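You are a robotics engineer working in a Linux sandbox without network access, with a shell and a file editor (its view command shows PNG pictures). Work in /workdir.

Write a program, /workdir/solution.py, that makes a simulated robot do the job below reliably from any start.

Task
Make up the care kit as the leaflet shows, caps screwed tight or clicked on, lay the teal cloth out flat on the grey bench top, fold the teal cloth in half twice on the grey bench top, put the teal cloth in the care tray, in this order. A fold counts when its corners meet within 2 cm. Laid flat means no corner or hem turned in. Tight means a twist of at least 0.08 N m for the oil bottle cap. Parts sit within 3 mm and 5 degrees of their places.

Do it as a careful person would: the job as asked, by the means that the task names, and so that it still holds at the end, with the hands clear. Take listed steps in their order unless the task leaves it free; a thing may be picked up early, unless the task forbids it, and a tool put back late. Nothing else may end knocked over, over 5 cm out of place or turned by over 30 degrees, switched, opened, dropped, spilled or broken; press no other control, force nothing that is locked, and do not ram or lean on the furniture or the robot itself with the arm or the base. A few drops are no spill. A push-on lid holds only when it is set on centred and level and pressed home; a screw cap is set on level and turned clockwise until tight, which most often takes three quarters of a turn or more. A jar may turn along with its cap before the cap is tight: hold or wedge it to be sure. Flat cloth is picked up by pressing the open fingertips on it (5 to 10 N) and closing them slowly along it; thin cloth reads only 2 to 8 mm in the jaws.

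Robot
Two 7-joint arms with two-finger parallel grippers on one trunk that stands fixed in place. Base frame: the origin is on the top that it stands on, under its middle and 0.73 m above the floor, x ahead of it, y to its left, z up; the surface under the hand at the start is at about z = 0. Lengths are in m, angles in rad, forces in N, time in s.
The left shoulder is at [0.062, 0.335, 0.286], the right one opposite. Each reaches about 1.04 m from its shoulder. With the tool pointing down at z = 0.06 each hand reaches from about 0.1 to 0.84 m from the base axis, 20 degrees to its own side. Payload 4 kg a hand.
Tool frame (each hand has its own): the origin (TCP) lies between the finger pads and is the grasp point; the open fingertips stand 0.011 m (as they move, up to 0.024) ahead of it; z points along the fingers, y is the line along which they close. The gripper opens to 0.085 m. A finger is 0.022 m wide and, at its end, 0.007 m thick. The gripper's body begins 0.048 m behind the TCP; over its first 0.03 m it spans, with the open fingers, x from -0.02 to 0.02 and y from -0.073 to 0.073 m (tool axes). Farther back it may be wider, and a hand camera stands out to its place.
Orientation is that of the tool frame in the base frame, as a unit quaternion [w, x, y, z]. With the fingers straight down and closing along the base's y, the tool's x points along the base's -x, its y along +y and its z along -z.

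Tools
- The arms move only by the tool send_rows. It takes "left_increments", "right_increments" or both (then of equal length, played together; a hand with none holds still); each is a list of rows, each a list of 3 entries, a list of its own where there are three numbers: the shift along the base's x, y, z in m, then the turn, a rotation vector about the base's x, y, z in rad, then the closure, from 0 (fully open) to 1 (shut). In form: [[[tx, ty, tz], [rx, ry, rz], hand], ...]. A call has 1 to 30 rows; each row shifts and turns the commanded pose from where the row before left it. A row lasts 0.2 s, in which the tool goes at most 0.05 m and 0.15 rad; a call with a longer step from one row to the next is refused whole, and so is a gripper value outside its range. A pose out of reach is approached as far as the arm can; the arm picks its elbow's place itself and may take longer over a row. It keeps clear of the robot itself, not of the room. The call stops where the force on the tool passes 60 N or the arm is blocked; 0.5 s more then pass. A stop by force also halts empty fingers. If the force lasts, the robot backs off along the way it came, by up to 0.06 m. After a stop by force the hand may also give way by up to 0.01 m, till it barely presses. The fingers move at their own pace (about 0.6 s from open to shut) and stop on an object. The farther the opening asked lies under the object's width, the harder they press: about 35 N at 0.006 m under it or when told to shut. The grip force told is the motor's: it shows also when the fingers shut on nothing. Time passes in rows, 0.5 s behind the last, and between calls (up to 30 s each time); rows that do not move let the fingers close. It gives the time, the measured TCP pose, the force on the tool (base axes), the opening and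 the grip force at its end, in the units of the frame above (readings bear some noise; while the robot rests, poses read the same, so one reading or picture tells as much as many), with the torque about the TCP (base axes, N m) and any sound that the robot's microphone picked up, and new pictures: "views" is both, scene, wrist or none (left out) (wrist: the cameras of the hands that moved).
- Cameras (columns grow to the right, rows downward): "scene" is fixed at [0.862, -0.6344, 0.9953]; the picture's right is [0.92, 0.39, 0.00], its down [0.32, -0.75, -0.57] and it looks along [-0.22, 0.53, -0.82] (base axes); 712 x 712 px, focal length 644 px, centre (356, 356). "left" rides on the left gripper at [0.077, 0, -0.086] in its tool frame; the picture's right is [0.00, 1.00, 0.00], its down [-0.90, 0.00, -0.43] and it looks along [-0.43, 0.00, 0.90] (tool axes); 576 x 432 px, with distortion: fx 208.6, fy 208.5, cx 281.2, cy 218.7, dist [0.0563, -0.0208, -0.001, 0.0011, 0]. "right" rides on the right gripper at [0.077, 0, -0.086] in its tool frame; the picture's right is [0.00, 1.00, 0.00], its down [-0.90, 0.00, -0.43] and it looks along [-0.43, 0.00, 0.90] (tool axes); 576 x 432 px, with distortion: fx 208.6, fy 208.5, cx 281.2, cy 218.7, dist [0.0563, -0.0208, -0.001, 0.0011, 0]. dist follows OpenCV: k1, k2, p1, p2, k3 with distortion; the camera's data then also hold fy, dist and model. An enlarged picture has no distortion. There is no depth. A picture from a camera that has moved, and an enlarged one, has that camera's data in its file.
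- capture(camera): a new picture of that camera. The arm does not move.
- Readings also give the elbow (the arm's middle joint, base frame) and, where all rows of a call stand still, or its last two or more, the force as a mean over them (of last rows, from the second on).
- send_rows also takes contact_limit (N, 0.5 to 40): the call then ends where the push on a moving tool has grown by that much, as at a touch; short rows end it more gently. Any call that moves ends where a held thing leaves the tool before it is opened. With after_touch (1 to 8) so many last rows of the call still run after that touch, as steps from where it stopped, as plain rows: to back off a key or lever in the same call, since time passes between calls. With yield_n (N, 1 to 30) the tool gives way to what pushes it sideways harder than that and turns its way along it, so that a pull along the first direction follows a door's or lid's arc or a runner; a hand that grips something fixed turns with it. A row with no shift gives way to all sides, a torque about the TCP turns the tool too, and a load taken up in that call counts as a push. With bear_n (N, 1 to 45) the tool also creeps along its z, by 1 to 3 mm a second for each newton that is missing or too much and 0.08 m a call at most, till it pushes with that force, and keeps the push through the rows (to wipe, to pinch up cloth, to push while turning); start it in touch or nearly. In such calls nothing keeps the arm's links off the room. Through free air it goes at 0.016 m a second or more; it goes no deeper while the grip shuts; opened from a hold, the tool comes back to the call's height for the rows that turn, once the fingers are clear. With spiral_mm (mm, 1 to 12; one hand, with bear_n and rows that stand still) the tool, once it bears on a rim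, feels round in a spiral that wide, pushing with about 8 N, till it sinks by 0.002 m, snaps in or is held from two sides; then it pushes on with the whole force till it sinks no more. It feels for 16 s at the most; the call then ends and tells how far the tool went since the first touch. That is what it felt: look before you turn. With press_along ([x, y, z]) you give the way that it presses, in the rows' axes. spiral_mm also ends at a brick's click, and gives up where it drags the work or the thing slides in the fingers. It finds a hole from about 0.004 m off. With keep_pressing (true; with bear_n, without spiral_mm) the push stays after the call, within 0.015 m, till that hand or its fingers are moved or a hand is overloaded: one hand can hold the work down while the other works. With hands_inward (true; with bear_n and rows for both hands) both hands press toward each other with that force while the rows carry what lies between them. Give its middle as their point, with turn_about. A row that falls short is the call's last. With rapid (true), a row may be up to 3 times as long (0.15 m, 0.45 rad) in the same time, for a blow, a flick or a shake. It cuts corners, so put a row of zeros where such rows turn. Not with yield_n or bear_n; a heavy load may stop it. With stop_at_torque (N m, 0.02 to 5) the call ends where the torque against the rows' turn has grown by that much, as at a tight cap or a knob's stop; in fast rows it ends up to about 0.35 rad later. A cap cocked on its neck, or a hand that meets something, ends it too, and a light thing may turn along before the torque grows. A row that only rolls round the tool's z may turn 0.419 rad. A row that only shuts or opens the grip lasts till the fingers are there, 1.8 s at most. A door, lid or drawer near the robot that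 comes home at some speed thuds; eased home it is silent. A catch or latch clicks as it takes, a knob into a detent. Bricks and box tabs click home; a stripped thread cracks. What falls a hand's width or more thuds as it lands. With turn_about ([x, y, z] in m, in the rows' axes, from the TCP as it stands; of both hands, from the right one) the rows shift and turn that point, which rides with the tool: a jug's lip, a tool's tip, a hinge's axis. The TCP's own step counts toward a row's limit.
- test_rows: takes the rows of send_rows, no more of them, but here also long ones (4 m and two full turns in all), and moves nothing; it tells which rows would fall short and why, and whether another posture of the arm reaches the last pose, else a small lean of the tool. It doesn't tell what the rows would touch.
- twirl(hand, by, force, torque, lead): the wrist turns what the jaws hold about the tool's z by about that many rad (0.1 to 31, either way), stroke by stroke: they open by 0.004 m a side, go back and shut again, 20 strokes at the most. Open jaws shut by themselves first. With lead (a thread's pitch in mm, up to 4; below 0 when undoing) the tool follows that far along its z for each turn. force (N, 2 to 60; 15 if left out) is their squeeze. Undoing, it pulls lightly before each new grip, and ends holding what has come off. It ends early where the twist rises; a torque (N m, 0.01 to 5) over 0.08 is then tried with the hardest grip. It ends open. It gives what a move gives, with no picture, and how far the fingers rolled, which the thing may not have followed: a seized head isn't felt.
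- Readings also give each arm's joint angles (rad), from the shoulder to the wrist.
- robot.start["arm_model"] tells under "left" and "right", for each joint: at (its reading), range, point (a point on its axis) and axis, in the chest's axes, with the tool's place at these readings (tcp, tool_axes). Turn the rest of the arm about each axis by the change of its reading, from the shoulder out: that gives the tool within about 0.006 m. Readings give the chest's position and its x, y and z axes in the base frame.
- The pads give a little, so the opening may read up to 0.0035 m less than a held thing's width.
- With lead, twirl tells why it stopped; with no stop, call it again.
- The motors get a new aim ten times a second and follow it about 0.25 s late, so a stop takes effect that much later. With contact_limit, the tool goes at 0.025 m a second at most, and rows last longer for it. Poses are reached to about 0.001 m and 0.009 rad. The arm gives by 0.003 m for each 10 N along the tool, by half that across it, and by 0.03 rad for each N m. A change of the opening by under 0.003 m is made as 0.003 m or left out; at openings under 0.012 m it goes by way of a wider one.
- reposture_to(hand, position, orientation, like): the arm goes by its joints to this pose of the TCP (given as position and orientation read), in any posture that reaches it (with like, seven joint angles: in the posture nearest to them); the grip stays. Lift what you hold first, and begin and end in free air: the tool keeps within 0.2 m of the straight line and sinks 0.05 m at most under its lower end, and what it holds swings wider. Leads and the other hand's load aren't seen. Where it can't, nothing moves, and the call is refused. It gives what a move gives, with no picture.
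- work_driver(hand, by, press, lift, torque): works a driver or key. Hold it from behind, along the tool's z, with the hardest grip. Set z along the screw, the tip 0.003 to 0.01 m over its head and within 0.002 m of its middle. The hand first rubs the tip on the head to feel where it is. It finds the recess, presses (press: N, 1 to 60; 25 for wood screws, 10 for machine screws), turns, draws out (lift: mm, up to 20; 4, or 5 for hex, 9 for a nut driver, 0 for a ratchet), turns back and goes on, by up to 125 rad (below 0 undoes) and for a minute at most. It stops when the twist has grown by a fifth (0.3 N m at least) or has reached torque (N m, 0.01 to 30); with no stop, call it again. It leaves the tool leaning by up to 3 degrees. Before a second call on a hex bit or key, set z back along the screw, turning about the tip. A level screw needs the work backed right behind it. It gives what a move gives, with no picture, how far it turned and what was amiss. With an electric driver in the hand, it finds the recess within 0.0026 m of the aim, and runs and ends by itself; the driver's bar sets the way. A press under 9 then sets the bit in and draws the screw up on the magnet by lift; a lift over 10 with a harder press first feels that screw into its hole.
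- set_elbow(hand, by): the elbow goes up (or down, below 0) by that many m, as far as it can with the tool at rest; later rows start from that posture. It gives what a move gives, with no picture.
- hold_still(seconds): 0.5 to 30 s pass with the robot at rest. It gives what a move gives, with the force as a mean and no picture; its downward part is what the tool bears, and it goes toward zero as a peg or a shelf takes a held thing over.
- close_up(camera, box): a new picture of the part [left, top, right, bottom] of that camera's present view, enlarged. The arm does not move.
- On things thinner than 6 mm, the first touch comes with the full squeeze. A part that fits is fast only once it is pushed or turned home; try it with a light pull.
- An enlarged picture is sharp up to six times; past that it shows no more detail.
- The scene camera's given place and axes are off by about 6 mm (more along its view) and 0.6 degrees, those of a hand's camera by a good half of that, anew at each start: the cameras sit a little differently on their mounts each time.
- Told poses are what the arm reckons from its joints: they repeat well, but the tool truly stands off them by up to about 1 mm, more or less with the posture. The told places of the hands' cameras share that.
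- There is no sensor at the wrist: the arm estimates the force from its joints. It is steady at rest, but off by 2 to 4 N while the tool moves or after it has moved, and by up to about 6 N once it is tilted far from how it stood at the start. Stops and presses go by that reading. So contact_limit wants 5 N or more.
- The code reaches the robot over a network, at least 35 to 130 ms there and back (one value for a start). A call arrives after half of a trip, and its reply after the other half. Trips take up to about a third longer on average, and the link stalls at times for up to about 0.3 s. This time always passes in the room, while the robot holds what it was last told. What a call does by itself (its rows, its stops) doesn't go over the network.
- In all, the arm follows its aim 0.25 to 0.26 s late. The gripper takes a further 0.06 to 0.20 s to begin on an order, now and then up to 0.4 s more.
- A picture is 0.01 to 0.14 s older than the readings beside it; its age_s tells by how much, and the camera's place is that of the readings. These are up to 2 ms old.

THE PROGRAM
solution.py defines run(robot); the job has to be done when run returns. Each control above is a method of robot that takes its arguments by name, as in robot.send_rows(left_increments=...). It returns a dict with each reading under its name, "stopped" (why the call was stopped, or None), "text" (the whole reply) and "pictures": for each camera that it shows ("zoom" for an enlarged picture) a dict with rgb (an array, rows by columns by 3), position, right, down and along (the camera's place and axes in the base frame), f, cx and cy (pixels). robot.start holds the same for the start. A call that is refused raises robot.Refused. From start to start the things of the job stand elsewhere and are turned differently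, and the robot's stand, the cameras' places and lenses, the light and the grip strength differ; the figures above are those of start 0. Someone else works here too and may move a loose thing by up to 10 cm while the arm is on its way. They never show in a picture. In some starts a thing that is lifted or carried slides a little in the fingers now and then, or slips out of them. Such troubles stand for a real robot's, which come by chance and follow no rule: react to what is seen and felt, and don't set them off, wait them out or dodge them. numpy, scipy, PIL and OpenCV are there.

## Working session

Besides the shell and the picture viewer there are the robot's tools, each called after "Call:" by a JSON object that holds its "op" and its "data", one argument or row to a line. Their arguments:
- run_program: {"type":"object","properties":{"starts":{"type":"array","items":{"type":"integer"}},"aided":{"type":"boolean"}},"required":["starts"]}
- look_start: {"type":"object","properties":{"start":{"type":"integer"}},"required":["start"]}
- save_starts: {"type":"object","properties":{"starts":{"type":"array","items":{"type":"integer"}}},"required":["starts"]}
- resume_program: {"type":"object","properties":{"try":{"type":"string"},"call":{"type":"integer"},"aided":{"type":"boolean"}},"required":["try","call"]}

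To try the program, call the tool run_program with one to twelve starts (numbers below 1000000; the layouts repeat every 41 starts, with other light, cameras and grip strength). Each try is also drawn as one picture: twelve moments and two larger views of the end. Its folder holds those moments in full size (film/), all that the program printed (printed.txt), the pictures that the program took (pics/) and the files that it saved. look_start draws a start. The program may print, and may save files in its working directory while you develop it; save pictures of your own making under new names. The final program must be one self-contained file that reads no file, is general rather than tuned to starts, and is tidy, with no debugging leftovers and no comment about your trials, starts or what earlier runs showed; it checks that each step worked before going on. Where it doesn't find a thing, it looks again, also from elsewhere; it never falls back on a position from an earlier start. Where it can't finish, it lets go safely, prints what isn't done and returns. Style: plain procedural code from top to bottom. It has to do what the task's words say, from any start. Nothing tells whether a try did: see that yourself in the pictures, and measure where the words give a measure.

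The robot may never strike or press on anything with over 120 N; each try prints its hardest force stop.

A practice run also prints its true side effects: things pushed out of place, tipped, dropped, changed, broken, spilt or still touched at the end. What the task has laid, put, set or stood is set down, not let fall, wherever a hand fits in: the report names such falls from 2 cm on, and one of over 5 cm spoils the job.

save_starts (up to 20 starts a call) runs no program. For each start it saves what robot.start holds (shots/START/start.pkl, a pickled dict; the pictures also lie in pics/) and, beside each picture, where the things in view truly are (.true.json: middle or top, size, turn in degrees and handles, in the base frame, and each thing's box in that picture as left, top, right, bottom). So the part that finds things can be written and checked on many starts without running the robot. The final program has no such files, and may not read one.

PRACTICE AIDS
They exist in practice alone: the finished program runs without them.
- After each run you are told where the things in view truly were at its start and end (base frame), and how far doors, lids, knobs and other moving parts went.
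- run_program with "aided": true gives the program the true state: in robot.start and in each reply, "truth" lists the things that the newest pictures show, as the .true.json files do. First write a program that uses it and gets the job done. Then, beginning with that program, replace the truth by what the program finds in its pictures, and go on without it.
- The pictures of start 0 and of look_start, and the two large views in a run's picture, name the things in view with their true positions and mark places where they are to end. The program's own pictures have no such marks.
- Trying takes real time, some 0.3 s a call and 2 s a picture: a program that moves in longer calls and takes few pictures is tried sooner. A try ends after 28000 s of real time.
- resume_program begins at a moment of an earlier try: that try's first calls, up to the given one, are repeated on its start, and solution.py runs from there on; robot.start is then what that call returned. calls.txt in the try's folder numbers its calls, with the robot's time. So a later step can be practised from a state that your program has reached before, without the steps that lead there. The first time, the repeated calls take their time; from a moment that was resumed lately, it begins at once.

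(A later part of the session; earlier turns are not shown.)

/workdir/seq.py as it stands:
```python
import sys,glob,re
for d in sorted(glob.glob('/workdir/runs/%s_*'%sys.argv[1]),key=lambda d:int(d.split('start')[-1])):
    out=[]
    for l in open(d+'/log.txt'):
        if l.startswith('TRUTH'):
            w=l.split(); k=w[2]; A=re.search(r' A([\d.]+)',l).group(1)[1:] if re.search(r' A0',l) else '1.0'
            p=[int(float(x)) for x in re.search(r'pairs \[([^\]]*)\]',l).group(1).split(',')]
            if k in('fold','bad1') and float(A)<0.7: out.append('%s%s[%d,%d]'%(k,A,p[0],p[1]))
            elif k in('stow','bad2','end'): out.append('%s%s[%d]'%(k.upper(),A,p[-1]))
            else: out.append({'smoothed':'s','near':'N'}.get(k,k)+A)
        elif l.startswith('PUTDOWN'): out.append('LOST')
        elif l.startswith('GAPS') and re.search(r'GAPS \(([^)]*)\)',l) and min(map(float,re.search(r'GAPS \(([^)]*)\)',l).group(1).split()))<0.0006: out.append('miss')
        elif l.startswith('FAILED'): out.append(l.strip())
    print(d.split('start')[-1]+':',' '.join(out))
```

View /workdir/tmp/m.png

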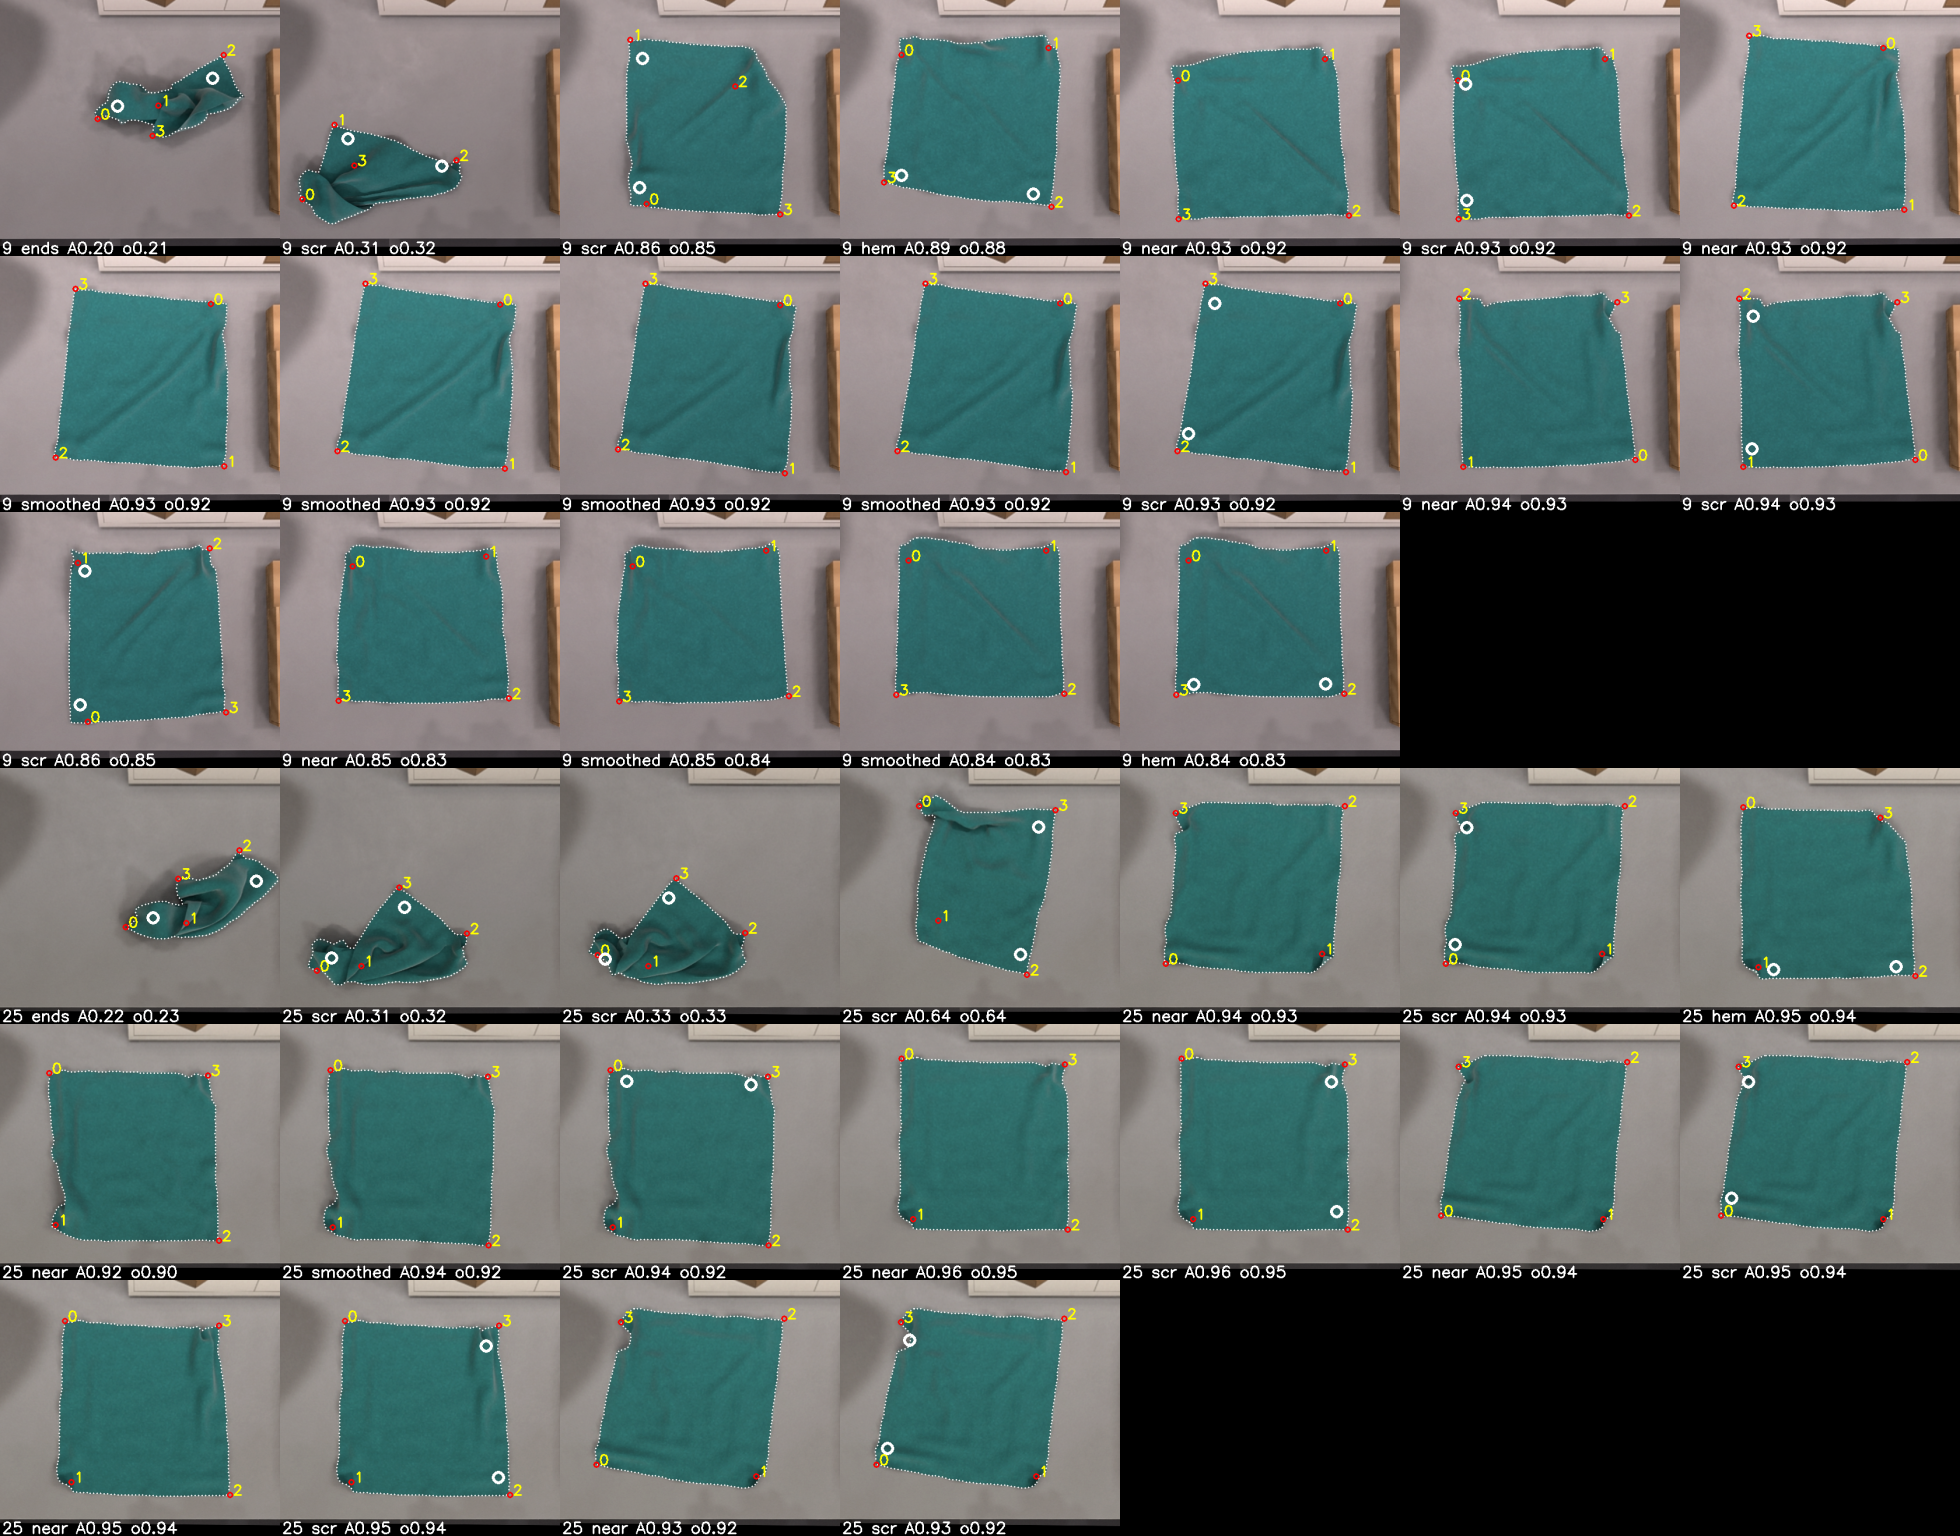

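```bash
cd /workdir && for r in 029 032 033; do echo $r; python3 seq.py $r | sed -E 's/ flat.*/ FLAT/' | cut -c1-260; done; cat > sheet.py <<'E'
import glob,sys,numpy as np,cv2
from PIL import Image
# sheet.py RUN size n start:a-b ...
run,size,n=sys.argv[1],int(sys.argv[2]),int(sys.argv[3]); rows=[]
for arg in sys.argv[4:]:
    s,r=arg.split(':'); a,b=map(int,r.split('-'))
    fs=sorted(glob.glob('/workdir/runs/%s_start%s/d*_plan.png'%(run,s)))[a:b]
    ims=[cv2.resize(np.array(Image.open(f)),(size,size*440//480),interpolation=cv2.INTER_AREA) for f in fs]
    while len(ims)%n: ims.append(np.zeros_like(ims[0]))
    rows+=[np.hstack(ims[i:i+n]) for i in range(0,len(ims),n)]
Image.fromarray(np.vstack(rows)).save('/workdir/tmp/m.png')
E
python3 sheet.py 034 250 8 3:0-16 15:0-16 0:0-21
```

```text
029
0: ends.24 hem.47 miss hem.46 N.93 s.94 s.94 s.94 s.95 s.95 scr.95 N.96 s.98 s.98 fold.98 fold.50[9,9] BAD2.26[30] ends.26 scr.27 hem.48 N.91 scr.91 N.96 scr.96 N.94 s.96 s.96 s.96 s.96 s.96 s.96 fold.96 fold.49[11,19] STOW.26[35] END.25[72]
1: one.17 ends.24 miss ends.28 hem.44 miss hem.44 scr.88 N.96 s.98 s.99 fold.99 fold.50[8,15] BAD2.28[40] ends.28 ends.25 LOST one.26 hem.45 hem.49 N.95 s.96 s.98 s.97 s.98 fold.98 bad1.50[13,18] scr.50
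2: ends.18 hem.28 scr.40 hem.52 scr.81 N.95 s.96 s.98 s.99 fold.99 fold.49[2,9] BAD2.26[29] ends.26 hem.25 scr.35 scr.65 N.92 scr.92 N.95 s.96 s.97 s.97 s.97 fold.97 bad1.47[6,14] scr.47
4: ends.24 ends.22 hem.32 scr.67 N.87 scr.87 N.95 s.98 s.97 s.97 s.97 fold.97 fold.49[5,13] BAD2.27[47] ends.27 hem.44 scr.54 N.91 scr.91 N.93 scr.93 N.98 s.98 s.98 s.99 s.98 fold.98 fold.50[6,20] BAD2.27[40] ends.27
6: ends.19 ends.22 hem.61 N.93 s.95 s.95 s.95 s.96 s.95 s.96 scr.96 N.97 s.98 s.97 s.98 s.98 fold.98 LOST ends.28 hem.47 hem.52 N.94 scr.94 N.95 s.97 s.97 s.97 s.97 s.97 scr.97 N.95 s.98 s.97 s.97 s.97 fold.97 fold.50[8,17] BAD2.27[42] ends.27
7: ends.22 scr.31 scr.87 scr.92 N.95 s.98 s.97 s.98 s.97 s.97 fold.97 fold.50[7,21] BAD2.27[49] ends.27 hem.29 scr.72 N.88 scr.88 N.94 scr.94 N.92 scr.92 N.95 scr.95 N.95 scr.95 N.95 s.96 s.98 s.98 s.98 fold.98 fold.49[5,13] BAD2.28[50] ends.28
8: one.18 ends.31 scr.37 hem.42 miss hem.41 one.42 ends.38 scr.43 scr.51 N.89 hem.89 N.94 s.96 s.96 s.97 s.97 s.97 scr.97 N.94 s.98 hem.98 N.97 s.97 s.96 s.97 fold.97 fold.51[6,22] BAD2.26[31] ends.26
9: ends.20 miss ends.20 hem.43 hem.33 one.42 ends.41 hem.58 N.91 scr.91 N.95 scr.95 N.95 s.97 s.97 s.98 s.98 fold.98 bad1.49[4,14] scr.49 N.99 s1.0 s1.0 s1.0 fold1.0 fold.50[11,16] BAD2.27[44] ends.27 hem.29
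10: ends.19 scr.29 hem.37 scr.85 N.95 scr.95 N.97 s.98 s.98 s.98 s.99 s.99 scr.99 N.97 s.98 s.98 s.98 s.98 fold.98 fold.50[9,18] BAD2.27[42] ends.27 miss one.25 ends.25 scr.32
12: ends.18 scr.38 scr.56 N.90 scr.90 N.90 s.95 s.96 s.97 s.98 s.98 s.98 scr.98 N.93 s.97 s.98 s.98 fold.98 fold.49[10,11] BAD2.28[48] ends.28 hem.27 scr.38 hem.40
13: one.16 ends.28 scr.31 miss scr.31 miss scr.29 hem.57 N.87 s.92 s.95 s.96 s.96 s.97 fold.97 fold.50[9,13] BAD2.27[26] one.27 ends.25 scr.28 scr.47 scr.67
15: ends.21 hem.27 scr.34 scr.53 N.95 s.97 s.96 s.97 s.98 s.98 scr.98 N.96 s.97 s.99 s.99 fold.99 fold.50[2,3] STOW.26[21] END.24[34]
032
0: ends.24 hem.36 N.91 scr.91 N.97 s.98 s.98 s.98 FLAT
1: one.17 ends.28 hem.66 N.93 s.96 s.97 s.97 s.98 s.99 FLAT
2: ends.18 scr.60 N.96 s.97 s.98 s.98 FLAT
3: ends.20 hem.39 N.97 s.98 s.98 s.98 s.99 s.99 FLAT
7: ends.22 hem.28 scr.51 N.96 s.96 s.96 s.97 s.97 FLAT
8: one.18 ends.35 scr.37 scr.69 N.94 scr.94 N.99 s.98 s.99 FLAT
9: ends.20 miss ends.18 ends.18 one.23 ends.24 scr.34 N.92 scr.92 N.94 s.97 s.99 s.98 s.98 FLAT
11: ends.21 scr.33 scr.75 scr.68 N.93 s.96 s.94 s.95 s.95 s.96 s.96 FLAT
13: one.16 ends.31 scr.42 N.96 scr.96 N.97 s.99 s.99 s1.0 FLAT
15: ends.21 ends.25 scr.41 scr.86 N.97 s.97 s.97 s.97 s.97 s.98 FLAT
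19: ends.21 scr.31 miss scr.34 scr.64 scr.91 N.98 s.98 s.97 s.97 s.97 s.98 scr.98 N.95 s.98 s.99 s.98 FLAT
25: ends.22 hem.27 one.25 ends.29 scr.38 scr.56 N.92 scr.92 N.94 s.98 s.98 s.98 s.99 FLAT
033
0: ends.24 hem.52 scr.88 N.96 s.97 s.98 s.98 s.98 FLAT
1: one.17 ends.23 hem.42 N.95 s.95 s.97 s.96 s.97 scr.97 N.94 s.96 s.98 s.97 FLAT
2: ends.18 scr.32 hem.46 scr.31 hem.75 N.95 s.97 s.98 s.99 s.99 FLAT
3: ends.20 hem.29 scr.61 N.89 s.89 s.90 s.91 s.93 s.93 s.95 scr.95 N.95 s.95 s.94 s.94 s.94 s.94 scr.94 N.91 s.94 s.94 s.96 s.96 scr.96 N.95 s.98 s.98 s.99 FLAT
7: ends.22 hem.38 scr.61 N.90 scr.90 scr.80 scr.80 scr.86 scr.84 scr.85 scr.83 scr.82
8: one.18 ends.33 scr.55 LOST scr.55 scr.62 scr.77 scr.81 N.92 s.92 s.94 s.96 s.97 s.97 FLAT
9: ends.20 hem.42 LOST scr.30 hem.56 scr.91 N.92 scr.92 N.96 s.98 s.98 s.99 s.99 FLAT
11: ends.21 ends.23 hem.34 scr.37 scr.76 scr.91 N.91 scr.91 N.91 s.95 s.96 s.97 scr.97 N.94 s.97 s.97 scr.97 N.93 s.95 scr.95
13: one.16 ends.29 scr.35 hem.36 scr.79 scr.84 N.95 s.97 s.98 s.98 s.99 FLAT
15: ends.21 ends.24 one.26 ends.34 scr.32 hem.72 scr.91 N.90 scr.90 N.96 s.98 s.98 s.99 s.99 FLAT
19: ends.21 scr.31 miss scr.35 LOST scr.45 hem.69 scr.81 N.88 s.91 s.91 s.92 s.93 hem.93 N.94 s.96 s.98 s.99 scr.99 N.95 s.98 s.98 s.98 FLAT
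25: ends.22 ends.21 one.24 ends.24 scr.28 scr.81 N.91 scr.91 N.96 s.97 s.97 s.98 s.99 FLAT
```

View /workdir/tmp/m.png

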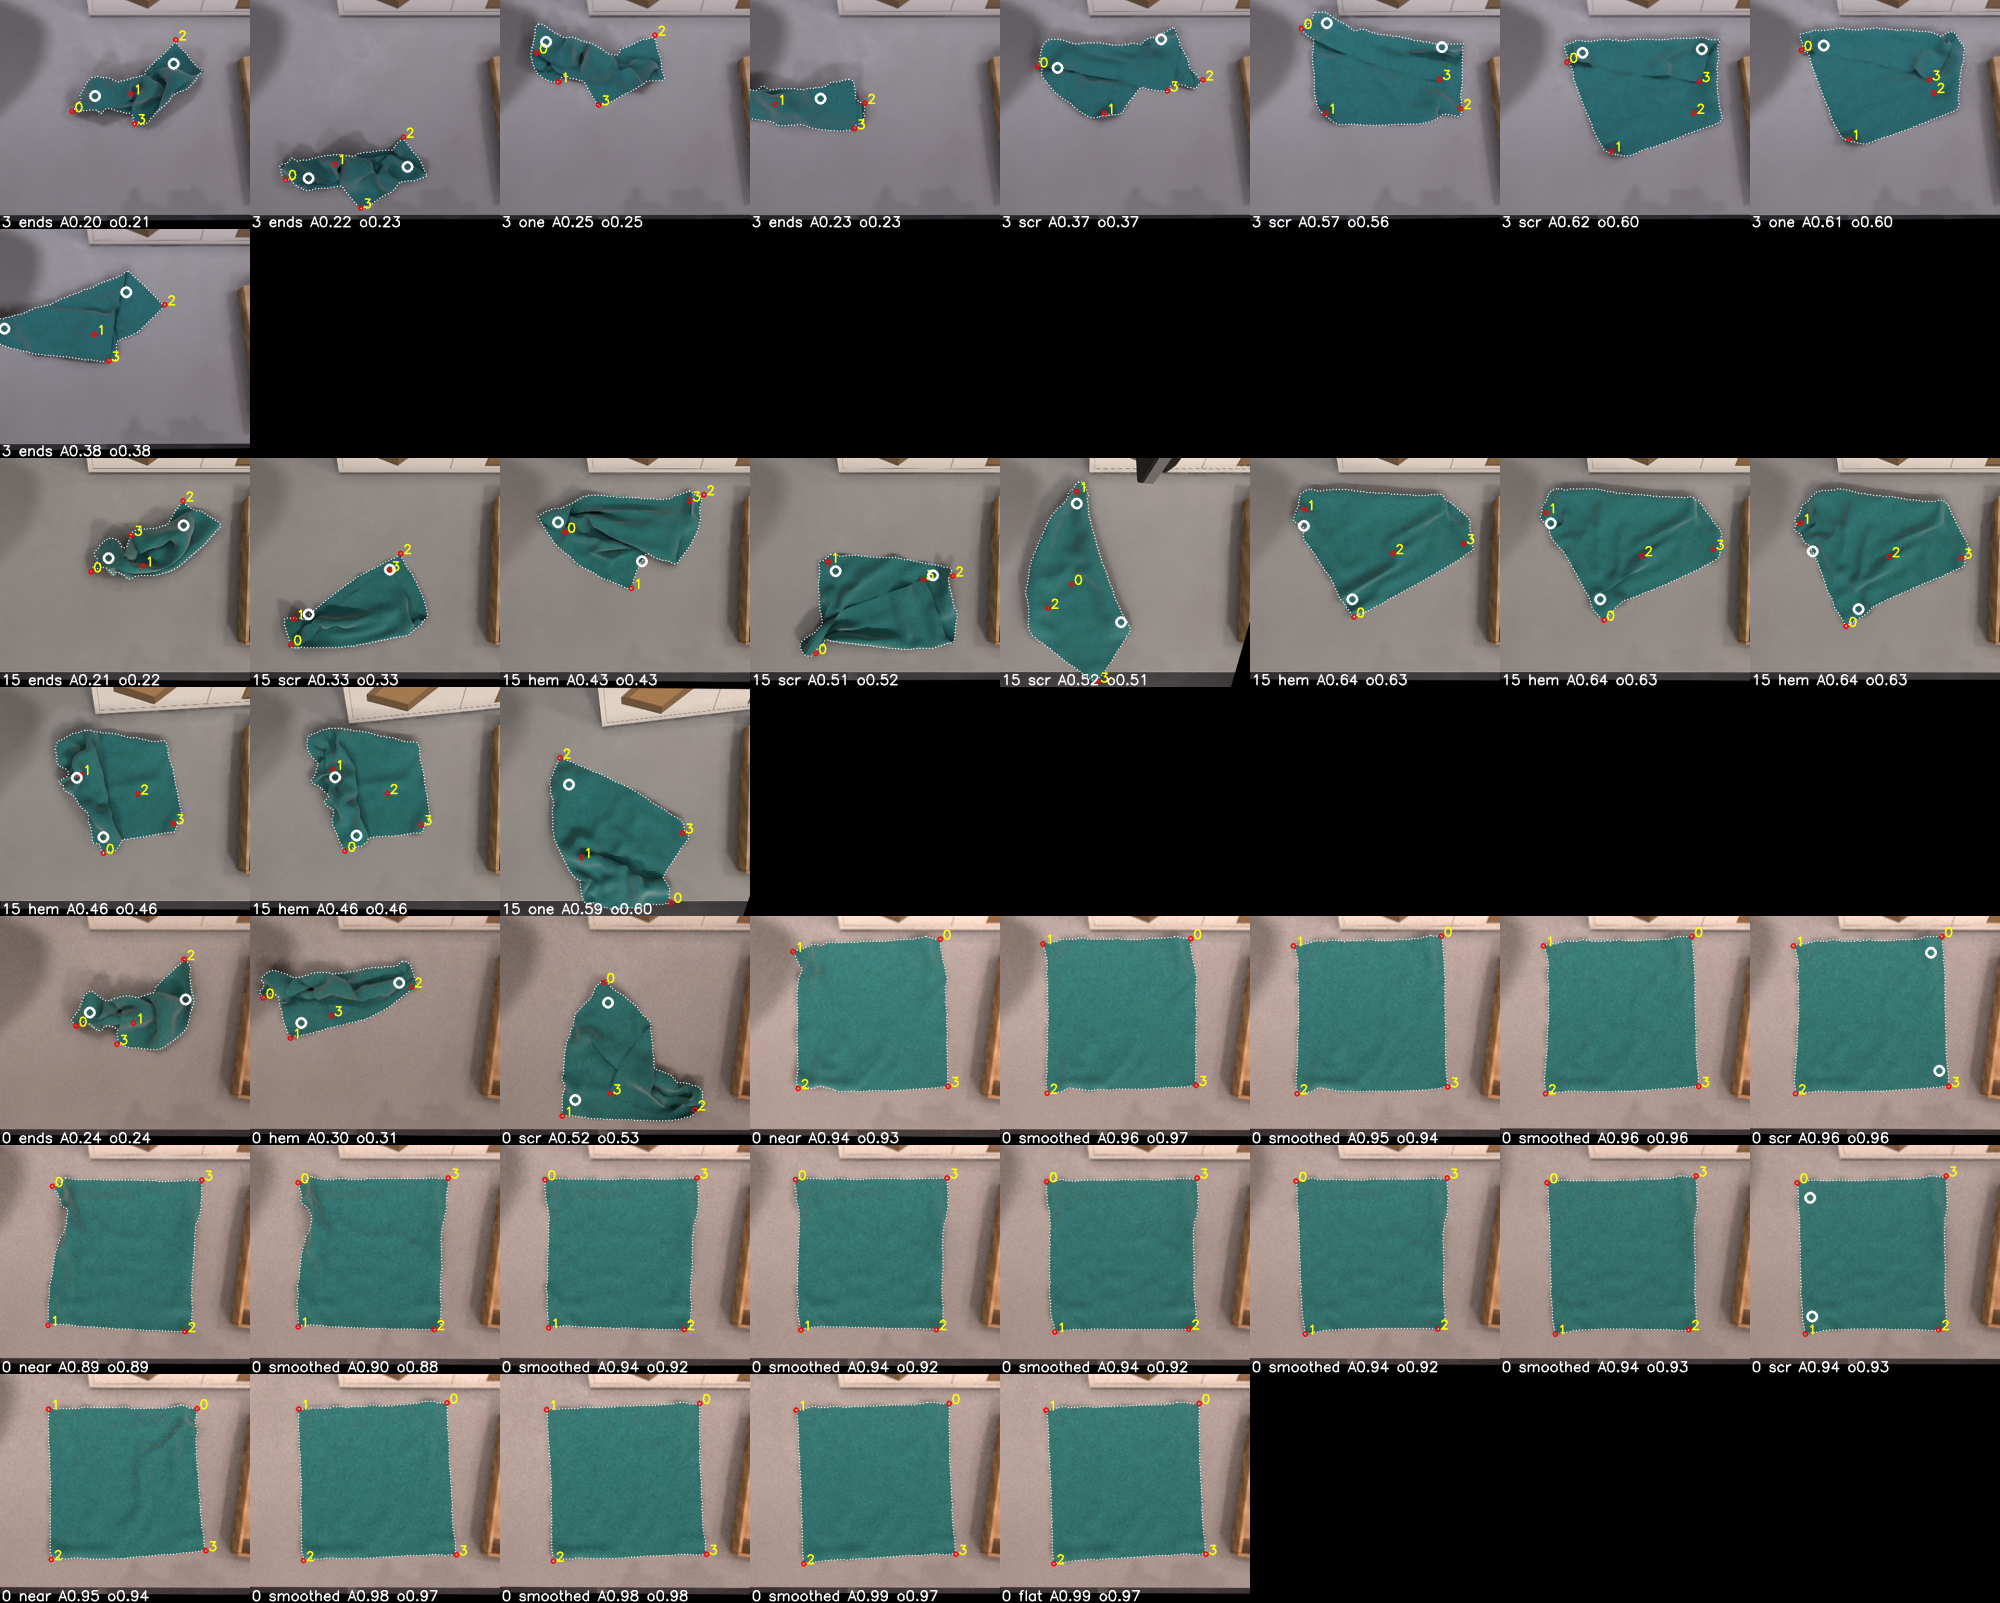

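```bash
cd /workdir && awk '/TRUTH.* scr A0.51/{p=1} p' runs/034_start15/log.txt | grep -v snap | sed -E 's/ w=[0-9]+//; s/hardest press of base, trunk or arm so far/HP/' | cut -c1-330 | head -70
```

```text
TRUTH 15 scr A0.51 0.52 0.034 pairs [57.0, 178.0, 186.0, 240.0, 252.0, 303.0] ((0.704 -0.144 0.024) (0.529 -0.12 0.001) (0.554 0.119 0.004) (0.561 0.063 0.01))
  mv t=134.4 (l 12 [0.5529, 0.0811, 0.025] e [-0.5, -0.8, -0.2] gap 0.0407 0.2 F [-0.1, -0.8, -0.3] q7 -0.393 ) (r 12 [0.5468, -0.1047, 0.026] e [1.1, 0.6, 0.8] gap 0.0396 0.0 F [-0.4, 1.1, -3.0] q7 -0.185 )
  mv t=137.7 (l 11 [0.5545, 0.0658, 0.0263] e [1.8, -0.4, 1.1] gap 0.0011 6.8 F [0.2, 0.9, 5.7] q7 -0.419 ) (r 11 [0.5496, -0.0903, 0.0252] e [3.3, -0.7, 0.0] gap 0.002 22.6 F [0.1, -0.9, 6.2] q7 -0.216 )
  mv t=139.5 (l 2 [0.5527, 0.0658, 0.0348] e [-1.8, 0.0, -5.5] gap 0.0011 6.4 F [-0.7, -0.3, -1.0] q7 -0.417 ) (r 2 [0.5471, -0.0897, 0.0334] e [-2.5, 0.6, -5.8] gap 0.002 22.7 F [-1.4, 1.8, -0.9] q7 -0.222 )
GAPS (0.0011 0.002) ([-0.7, -0.3, -1.0] [-1.4, 1.8, -0.9]) 0.04 7
  mv t=143.1 (l 11 [0.5443, 0.0462, 0.3143] e [0.0, -0.3, 0.3] gap 0.0011 6.5 F [0.2, -0.7, -1.1] q7 -0.504 ) (r 11 [0.5443, -0.1055, 0.3134] e [0.0, 1.0, -0.6] gap 0.002 23.2 F [-0.3, 1.4, 0.0] q7 -0.271 )
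  mv t=147.3 (l 38 [0.544, 0.0767, 0.3146] e [-0.3, -28.1, 0.4] gap 0.0011 6.8 F [-0.4, -3.3, 0.0] q7 -0.456 OFF) (r 38 [0.5439, -0.1349, 0.3135] e [-0.4, 29.4, -0.0] gap 0.002 23.0 F [0.3, 3.8, -0.2] q7 -0.218 OFF) stopped in row 18 (right hand): the force on the tool changed by as much as was asked; the commanded pose now lies
SPAN 0.153 0.3 0.2034 [-0.4, -3.3, 0.0] [0.3, 3.8, -0.2]
  mv t=149.3 (l 7 [0.6454, 0.0745, 0.3156] e [-0.0, 0.8, 0.0] gap 0.0009 6.1 F [-0.5, -1.2, -0.4] q7 -0.387 ) (r 7 [0.6471, -0.1341, 0.3149] e [0.3, -1.3, -0.3] gap 0.002 22.6 F [0.3, 1.2, -0.4] q7 -0.176 )
STAGE hang 18 ((627 -182 84) (629 -121 283) (642 79 276) (664 73 25)) (201 208 252 264 324 325)
  mv t=151.4 (l 26 [0.7547, 0.0764, 0.2991] e [339.7, 4.7, 271.1] gap 0.0 0.3 F [-0.4, -0.2, 0.1] q7 -0.321 OFF) (r 26 [0.7555, -0.1347, 0.2995] e [340.5, -3.0, 271.5] gap 0.002 22.4 F [-0.1, 1.4, 0.4] q7 -0.113 OFF) stopped in row 6 (left hand): the held thing left the tool; the commanded pose is now the measured one
PUTDOWN False
  mv t=155.1 (l 12 [0.4152, 0.0719, 0.0404] e [0.2, 0.2, 0.4] gap 0.0 0.4 F [0.1, -0.6, 0.4] q7 -0.583 ) (r 12 [0.4158, -0.1324, 0.0405] e [0.8, -0.7, 0.5] gap 0.002 23.2 F [0.6, 1.1, 0.1] q7 -0.175 )
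  mv t=156.3 (l 1 [0.4152, 0.0719, 0.0403] e [0.2, 0.2, 0.3] gap 0.04 0.1 F [0.1, -0.6, 0.4] q7 -0.583 ) (r 1 [0.4156, -0.1324, 0.0404] e [0.6, -0.7, 0.4] gap 0.04 0.0 F [0.5, 1.1, 0.1] q7 -0.175 )
  mv t=157.9 (l 5 [0.415, 0.1215, 0.2301] e [-0.2, -0.4, -0.2] gap 0.04 0.0 F [-0.4, -1.5, 0.1] q7 -0.506 ) (r 5 [0.4161, -0.1831, 0.2319] e [0.5, -0.7, 1.5] gap 0.04 0.1 F [0.0, 0.6, -1.2] q7 -0.246 )
  mv t=160.7 (l 7 [0.5214, -0.0299, 0.3442] e [0.4, 0.1, 0.2] gap 0.0851 0.1 F [-2.1, -0.2, 0.7] q7 -0.644 ) (r 7 [0.4195, -0.4502, 0.2805] e [-0.5, -0.2, 0.5] gap 0.0847 0.0 F [0.8, 1.5, -0.5] q7 0.492 )
  mv t=163.0 (l 4 [0.528, -0.1264, 0.3441] e [0.0, 0.4, 0.1] gap 0.0851 0.1 F [-1.0, -0.5, -0.9] q7 -0.752 ) (r 4 [0.4196, -0.4501, 0.2807] e [-0.4, -0.1, 0.7] gap 0.0847 0.0 F [0.9, 1.5, -0.6] q7 0.49 )
FLAT 0.036 0.5174 [0.3111, 0.169, 0.3328, 0.1882] [0.0003, 0.0013, 0.0178, 0.0815] 0.0371
STROKE 2.0132 [19.0, 71.0, -251.0, 109.0] 0.1993 [-1.0, -0.0, -0.0] 8
TRUTH 15 scr A0.52 0.51 0.032 pairs [65.0, 171.0, 178.0, 194.0, 231.0, 368.0] ((0.571 -0.132 0.001) (0.393 -0.123 0.001) (0.617 -0.178 0.001) (0.759 -0.083 -0.001))
  mv t=167.5 (l 14 [0.6443, -0.0376, 0.0274] e [0.9, -0.4, 1.2] gap 0.0405 0.1 F [-1.5, -2.0, -0.9] q7 0.658 ) (r 14 [0.4153, -0.1233, 0.0283] e [-0.0, -1.0, 1.1] gap 0.0405 0.2 F [1.1, 0.7, -0.1] q7 -0.74 )
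  mv t=170.3 (l 11 [0.6276, -0.0452, 0.0263] e [3.1, -1.6, 0.1] gap 0.004 7.2 F [2.0, 0.7, 7.2] q7 0.63 ) (r 11 [0.4336, -0.1157, 0.0275] e [-0.7, 0.2, 0.3] gap 0.0048 4.2 F [-2.4, -0.8, 8.6] q7 -0.766 )
  mv t=172.6 (l 2 [0.6251, -0.0451, 0.0342] e [-2.5, 0.1, -6.1] gap 0.0035 6.8 F [0.3, -0.4, -1.6] q7 0.63 ) (r 2 [0.4333, -0.116, 0.0373] e [-0.3, -0.3, -4.2] gap 0.0029 22.9 F [-0.2, 0.4, -1.4] q7 -0.796 )
GAPS (0.0035 0.0029) ([0.3, -0.4, -1.6] [-0.2, 0.4, -1.4]) 0.04 7
  mv t=176.8 (l 18 [0.5433, 0.0703, 0.3143] e [-1.0, 0.6, 0.3] gap 0.0033 6.1 F [0.6, -0.9, 0.1] q7 -0.471 ) (r 18 [0.5436, -0.1294, 0.314] e [-0.7, 0.3, 0.0] gap 0.0029 23.1 F [-1.9, 0.3, -0.3] q7 -0.229 )
  mv t=180.5 (l 26 [0.5436, 0.0963, 0.3144] e [0.3, -24.1, 0.1] gap 0.0035 6.0 F [0.7, -4.5, -1.6] q7 -0.424 OFF) (r 26 [0.5439, -0.1542, 0.3141] e [0.3, 25.3, 0.1] gap 0.0029 22.6 F [-1.3, 2.5, -0.3] q7 -0.173 OFF) stopped in row 16 (left hand): the force on the tool changed by as much as was asked; the commanded pose now lies 
SPAN 0.1993 0.3 0.2424 [0.7, -4.5, -1.6] [-1.3, 2.5, -0.3]
  mv t=182.5 (l 7 [0.6462, 0.0933, 0.3154] e [0.1, 0.5, -0.0] gap 0.0033 5.7 F [-1.0, -2.3, -0.7] q7 -0.36 ) (r 7 [0.6475, -0.1523, 0.3151] e [-0.1, -0.4, 0.1] gap 0.0029 23.6 F [-1.0, -0.1, -1.2] q7 -0.136 )
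STAGE hang 21 ((679 -79 97) (665 -149 285) (692 21 190) (649 99 207)) (91 137 197 201 211 260)
  mv t=188.4 (l 26 [0.4145, 0.0918, 0.0281] e [-0.5, 0.6, 0.1] gap 0.0033 6.7 F [0.1, -2.6, 1.3] q7 -0.545 ) (r 26 [0.4154, -0.1512, 0.0302] e [0.4, 0.0, 2.2] gap 0.0029 22.6 F [-1.1, 2.0, 5.1] q7 -0.054 )
STAGE laid 22 ((632 -71 1) (430 -149 1) (511 7 1) (500 138 1)) (131 144 176 217 247 295)
  mv t=190.7 (l 8 [0.4142, 0.1186, 0.0272] e [-0.3, 0.8, -0.9] gap 0.0407 0.3 F [-0.6, -2.6, -0.5] q7 -0.496 ) (r 8 [0.4147, -0.1776, 0.0241] e [-0.7, -0.4, -6.1] gap 0.0411 0.5 F [0.1, 2.4, 3.9] q7 0.016 )
  mv t=192.5 (l 5 [0.414, 0.1687, 0.2172] e [-0.2, 0.1, 0.0] gap 0.0405 0.0 F [1.2, -1.5, 0.3] q7 -0.405 ) (r 5 [0.4151, -0.2282, 0.2124] e [0.4, -0.6, -1.7] gap 0.0407 0.0 F [0.7, 1.6, -0.7] q7 -0.103 )
  mv t=194.6 (l 7 [0.5208, -0.0303, 0.344] e [-0.2, -0.3, 0.0] gap 0.0851 0.0 F [-1.0, 0.0, -0.9] q7 -0.651 ) (r 7 [0.4198, -0.4511, 0.2782] e [-0.2, -1.1, -1.8] gap 0.0851 0.0 F [-0.8, 1.4, -0.8] q7 0.501 )
FLAT 0.036 0.6444 [0.12, 0.3289, 0.2906, 0.2794] [0.0143, 0.0065, 0.0482, 0.0045] 0.024
STROKE 1.5704 [32.0, 58.0, -238.0, 122.0] 0.153 [1.0, 0.0, 0.0] 5
TRUTH 15 hem A0.64 0.63 0.022 pairs [137.0, 143.0, 189.0, 226.0, 254.0, 312.0] ((0.634 -0.071 0.001) (0.428 -0.165 0.001) (0.512 0.004 0.001) (0.493 0.14 0.001))
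  mv t=198.2 (l 13 [0.5994, -0.0747, 0.0257] e [-0.4, -1.1, 0.2] gap 0.0407 0.1 F [-0.2, -0.5, -0.2] q7 0.309 ) (r 13 [0.4577, -0.1662, 0.0266] e [-0.7, 0.5, -0.2] gap 0.0396 0.1 F [-1.6, 1.1, 1.0] q7 -0.592 )
  mv t=200.9 (l 11 [0.5958, -0.0782, 0.026] e [1.6, -1.1, 0.5] gap 0.0015 22.8 F [-0.3, -0.3, 7.1] q7 0.3 ) (r 11 [0.4643, -0.1627, 0.0267] e [0.3, 0.6, -0.1] gap 0.0048 1.9 F [-2.6, 0.1, 8.2] q7 -0.602 )
  mv t=203.2 (l 2 [0.5938, -0.0777, 0.0341] e [-2.0, 0.5, -5.9] gap 0.0015 23.6 F [-0.1, -1.8, -0.4] q7 0.3 ) (r 2 [0.4636, -0.1626, 0.0371] e [-0.7, 0.1, -3.6] gap 0.0 18.4 F [-1.2, 0.5, -0.6] q7 -0.621 )
GAPS (0.0015 0.0) ([-0.1, -1.8, -0.4] [-1.2, 0.5, -0.6]) 0.04 7
  mv t=204.0 (l 1 [0.5954, -0.0781, 0.0282] e [-0.4, 0.1, 0.2] gap 0.0015 23.1 F [0.0, -1.1, -0.1] q7 0.302 ) (r 1 [0.464, -0.1625, 0.0284] e [-0.3, 0.2, -0.3] gap 0.0 18.5 F [-2.5, 0.7, 0.8] q7 -0.611 )
  mv t=206.2 (l 8 [0.6005, -0.0753, 0.0242] e [-0.5, -0.7, -4.0] gap 0.04 0.5 F [-1.3, -0.2, 4.6] q7 0.312 ) (r 8 [0.4589, -0.1659, 0.026] e [0.5, 0.1, -2.4] gap 0.0405 0.9 F [-1.3, 2.1, 4.0] q7 -0.59 )
  mv t=207.8 (l 5 [0.5999, -0.0242, 0.2124] e [-0.6, 1.1, -1.8] gap 0.0396 0.1 F [-1.2, -0.5, -2.0] q7 0.384 ) (r 5 [0.4577, -0.2155, 0.2146] e [-1.2, 0.4, -1.4] gap 0.04 0.0 F [0.1, 1.6, -2.1] q7 -0.789 )
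  mv t=210.2 (l 9 [0.5213, -0.0298, 0.3438] e [0.3, 0.2, -0.2] gap 0.0847 0.1 F [0.3, -1.0, 0.1] q7 -0.651 ) (r 9 [0.4188, -0.4497, 0.2788] e [-1.2, 0.3, -1.2] gap 0.0851 0.0 F [0.6, 1.7, -1.2] q7 0.496 )
FLAT 0.036 0.645 [0.1227, 0.3347, 0.2851, 0.2766] [0.019, 0.0037, 0.0486, 0.0018] 0.023
STROKE 1.5855 [31.0, 59.0, -239.0, 121.0] 0.153 [1.0, 0.0, 0.0] 5
TRUTH 15 hem A0.64 0.63 0.021 pairs [138.0, 144.0, 201.0, 234.0, 250.0, 329.0] ((0.64 -0.071 0.001) (0.434 -0.182 0.001) (0.516 0.002 0.001) (0.504 0.139 0.001))
  mv t=213.9 (l 13 [0.5993, -0.0774, 0.0248] e [-0.1, 0.2, 0.1] gap 0.0455 0.0 F [-0.3, -2.3, -1.0] q7 0.311 ) (r 13 [0.4513, -0.1719, 0.0244] e [-1.8, 0.2, -1.6] gap 0.0464 0.2 F [-0.1, 1.1, -0.2] q7 -0.562 )
  mv t=216.9 (l 12 [0.5936, -0.0839, 0.0264] e [2.0, -1.6, 1.7] gap 0.0077 7.1 F [-0.8, -1.6, 7.3] q7 0.3 ) (r 12 [0.462, -0.1669, 0.027] e [1.2, 0.5, 1.0] gap 0.0059 3.2 F [-1.0, 0.2, 6.9] q7 -0.585 )
  mv t=218.1 (l 2 [0.5928, -0.082, 0.0348] e [-0.8, 1.9, -5.6] gap 0.0 15.1 F [-0.3, -0.8, 0.0] q7 0.302 ) (r 2 [0.4604, -0.1677, 0.0364] e [-1.6, -0.8, -4.6] gap 0.002 22.5 F [-0.1, 0.9, -0.5] q7 -0.606 ) stopped in row 2 (left hand): the held thing left the tool; the commanded pose is now the measured one
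GAPS (0.0 0.002) ([-0.3, -0.8, 0.0] [-0.1, 0.9, -0.5]) 0.046 7
  mv t=218.8 (l 1 [0.5937, -0.084, 0.0282] e [0.1, -0.1, -0.2] gap 0.0 15.7 F [0.2, -1.5, 0.7] q7 0.302 ) (r 1 [0.4617, -0.167, 0.029] e [-0.3, -0.1, 0.0] gap 0.002 22.8 F [0.2, 1.7, 1.1] q7 -0.597 )
  mv t=221.2 (l 9 [0.6013, -0.0795, 0.023] e [-0.2, -0.2, -5.2] gap 0.0469 0.4 F [-0.3, -2.1, 4.6] q7 0.311 ) (r 9 [0.4546, -0.1716, 0.028] e [0.7, 0.1, -1.0] gap 0.0464 0.0 F [1.2, 2.2, -2.1] q7 -0.574 )
  mv t=223.6 (l 5 [0.6011, -0.0286, 0.21] e [-0.2, 0.9, -3.0] gap 0.0464 0.0 F [0.4, -1.0, -0.6] q7 0.382 ) (r 5 [0.4538, -0.2222, 0.2183] e [-0.8, -0.6, 0.3] gap 0.0464 0.1 F [0.5, 0.8, 0.2] q7 -0.778 )
  mv t=226.2 (l 9 [0.5211, -0.0307, 0.3443] e [0.1, -0.7, 0.3] gap 0.0851 0.1 F [-0.6, -1.7, 0.4] q7 -0.656 ) (r 9 [0.4193, -0.4512, 0.2807] e [-0.7, -1.2, 0.7] gap 0.0851 0.1 F [1.4, 1.8, -1.2] q7 0.487 )
FLAT 0.036 0.6423 [0.1271, 0.3199, 0.2818, 0.2781] [0.0181, 0.0016, 0.0544, 0.0002] 0.027
STROKE 1.6982 [37.0, 53.0, -152.0, 118.0] 0.1381 [1.0, 0.0, 0.0] 5
TRUTH 15 hem A0.64 0.63 0.023 pairs [138.0, 157.0, 183.0, 216.0, 256.0, 316.0] ((0.651 -0.086 0.001) (0.454 -0.174 0.001) (0.518 -0.003 0.001) (0.521 0.135 0.001))
  mv t=230.0 (l 13 [0.6174, -0.0632, 0.0237] e [-0.8, -1.5, -0.5] gap 0.0524 0.1 F [-0.4, -1.5, 0.5] q7 -1.098 ) (r 13 [0.5077, -0.1492, 0.0248] e [0.0, -0.0, -0.2] gap 0.0524 0.1 F [-0.1, 1.6, -0.7] q7 -0.707 )
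  mv t=238.4 (l 13 [0.6188, -0.062, 0.0262] e [1.4, -1.9, 2.0] gap 0.0064 18.1 F [-2.0, 0.3, 8.1] q7 -1.093 ) (r 13 [0.5099, -0.1479, 0.0266] e [0.7, 0.5, 1.6] gap 0.0053 3.0 F [-1.2, 1.1, 8.6] q7 -0.709 )
  mv t=240.7 (l 2 [0.6173, -0.0607, 0.0346] e [-1.5, 1.3, -5.6] gap 0.0064 17.5 F [-0.7, -1.2, -0.1] q7 -1.093 ) (r 2 [0.5092, -0.1484, 0.0359] e [-0.7, -0.5, -4.7] gap 0.002 22.7 F [0.3, 1.7, -1.1] q7 -0.726 )
GAPS (0.0064 0.002) ([-0.7, -1.2, -0.1] [0.3, 1.7, -1.1]) 0.052 7
  mv t=246.1 (l 17 [0.614, -0.0641, 0.1683] e [107.6, -105.2, -148.6] gap 0.0064 17.4 F [0.8, -1.7, -1.0] q7 -1.611 OFF) (r 17 [0.5095, -0.1472, 0.1758] e [3.1, -48.1, -140.4] gap 0.002 23.1 F [-0.4, 2.3, -0.8] q7 -0.911 OFF)
PUTDOWN False
  mv t=247.7 (l 5 [0.614, -0.0641, 0.1685] e [-2.7, -2.2, 131.6] gap 0.0064 17.4 F [1.0, -1.9, -1.1] q7 -1.611 OFF) (r 5 [0.51, -0.1473, 0.1738] e [0.1, 0.1, 136.2] gap 0.002 22.7 F [-0.1, 1.9, 0.0] q7 -0.915 OFF)
  mv t=249.3 (l 5 [0.613, -0.0645, 0.1708] e [-3.7, -2.6, 133.9] gap 0.0064 17.5 F [-0.4, -0.4, -0.2] q7 -1.611 OFF) (r 5 [0.51, -0.1473, 0.1738] e [0.1, 0.1, 136.2] gap 0.002 23.2 F [-0.1, 1.9, -0.1] q7 -0.915 OFF)
  mv t=251.8 (l 5 [0.6206, -0.0621, 0.0533] e [3.9, -0.2, 16.4] gap 0.0064 18.3 F [-0.4, -1.4, 0.0] q7 -1.618 OFF) (r 5 [0.5089, -0.1476, 0.0418] e [-1.0, -0.2, 4.2] gap 0.002 22.2 F [0.2, 0.4, -0.7] q7 -0.731 ) HP: 63 N stops so far: 1 stopped in row 5 (left hand): the arm was blocked (upper arm on something outside); the comma
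  mv t=253.8 (l 1 [0.622, -0.0628, 0.0583] e [1.4, -0.7, 5.0] gap 0.0524 0.0 F [-2.1, -0.5, -0.5] q7 -1.613 ) (r 1 [0.5089, -0.1476, 0.0417] e [0.0, 0.0, -0.1] gap 0.0519 0.2 F [-0.2, 0.1, -0.9] q7 -0.73 ) HP: 63 N stops so far: 1
  mv t=256.9 (l 5 [0.6208, -0.0121, 0.2424] e [-1.2, 0.7, -5.9] gap 0.0524 0.0 F [-0.3, -1.0, 0.0] q7 -1.456 ) (r 5 [0.5082, -0.1982, 0.2316] e [-0.7, -0.6, -0.1] gap 0.0519 0.0 F [0.4, 1.5, -2.1] q7 -0.873 ) HP: 63 N stops so far: 1
```

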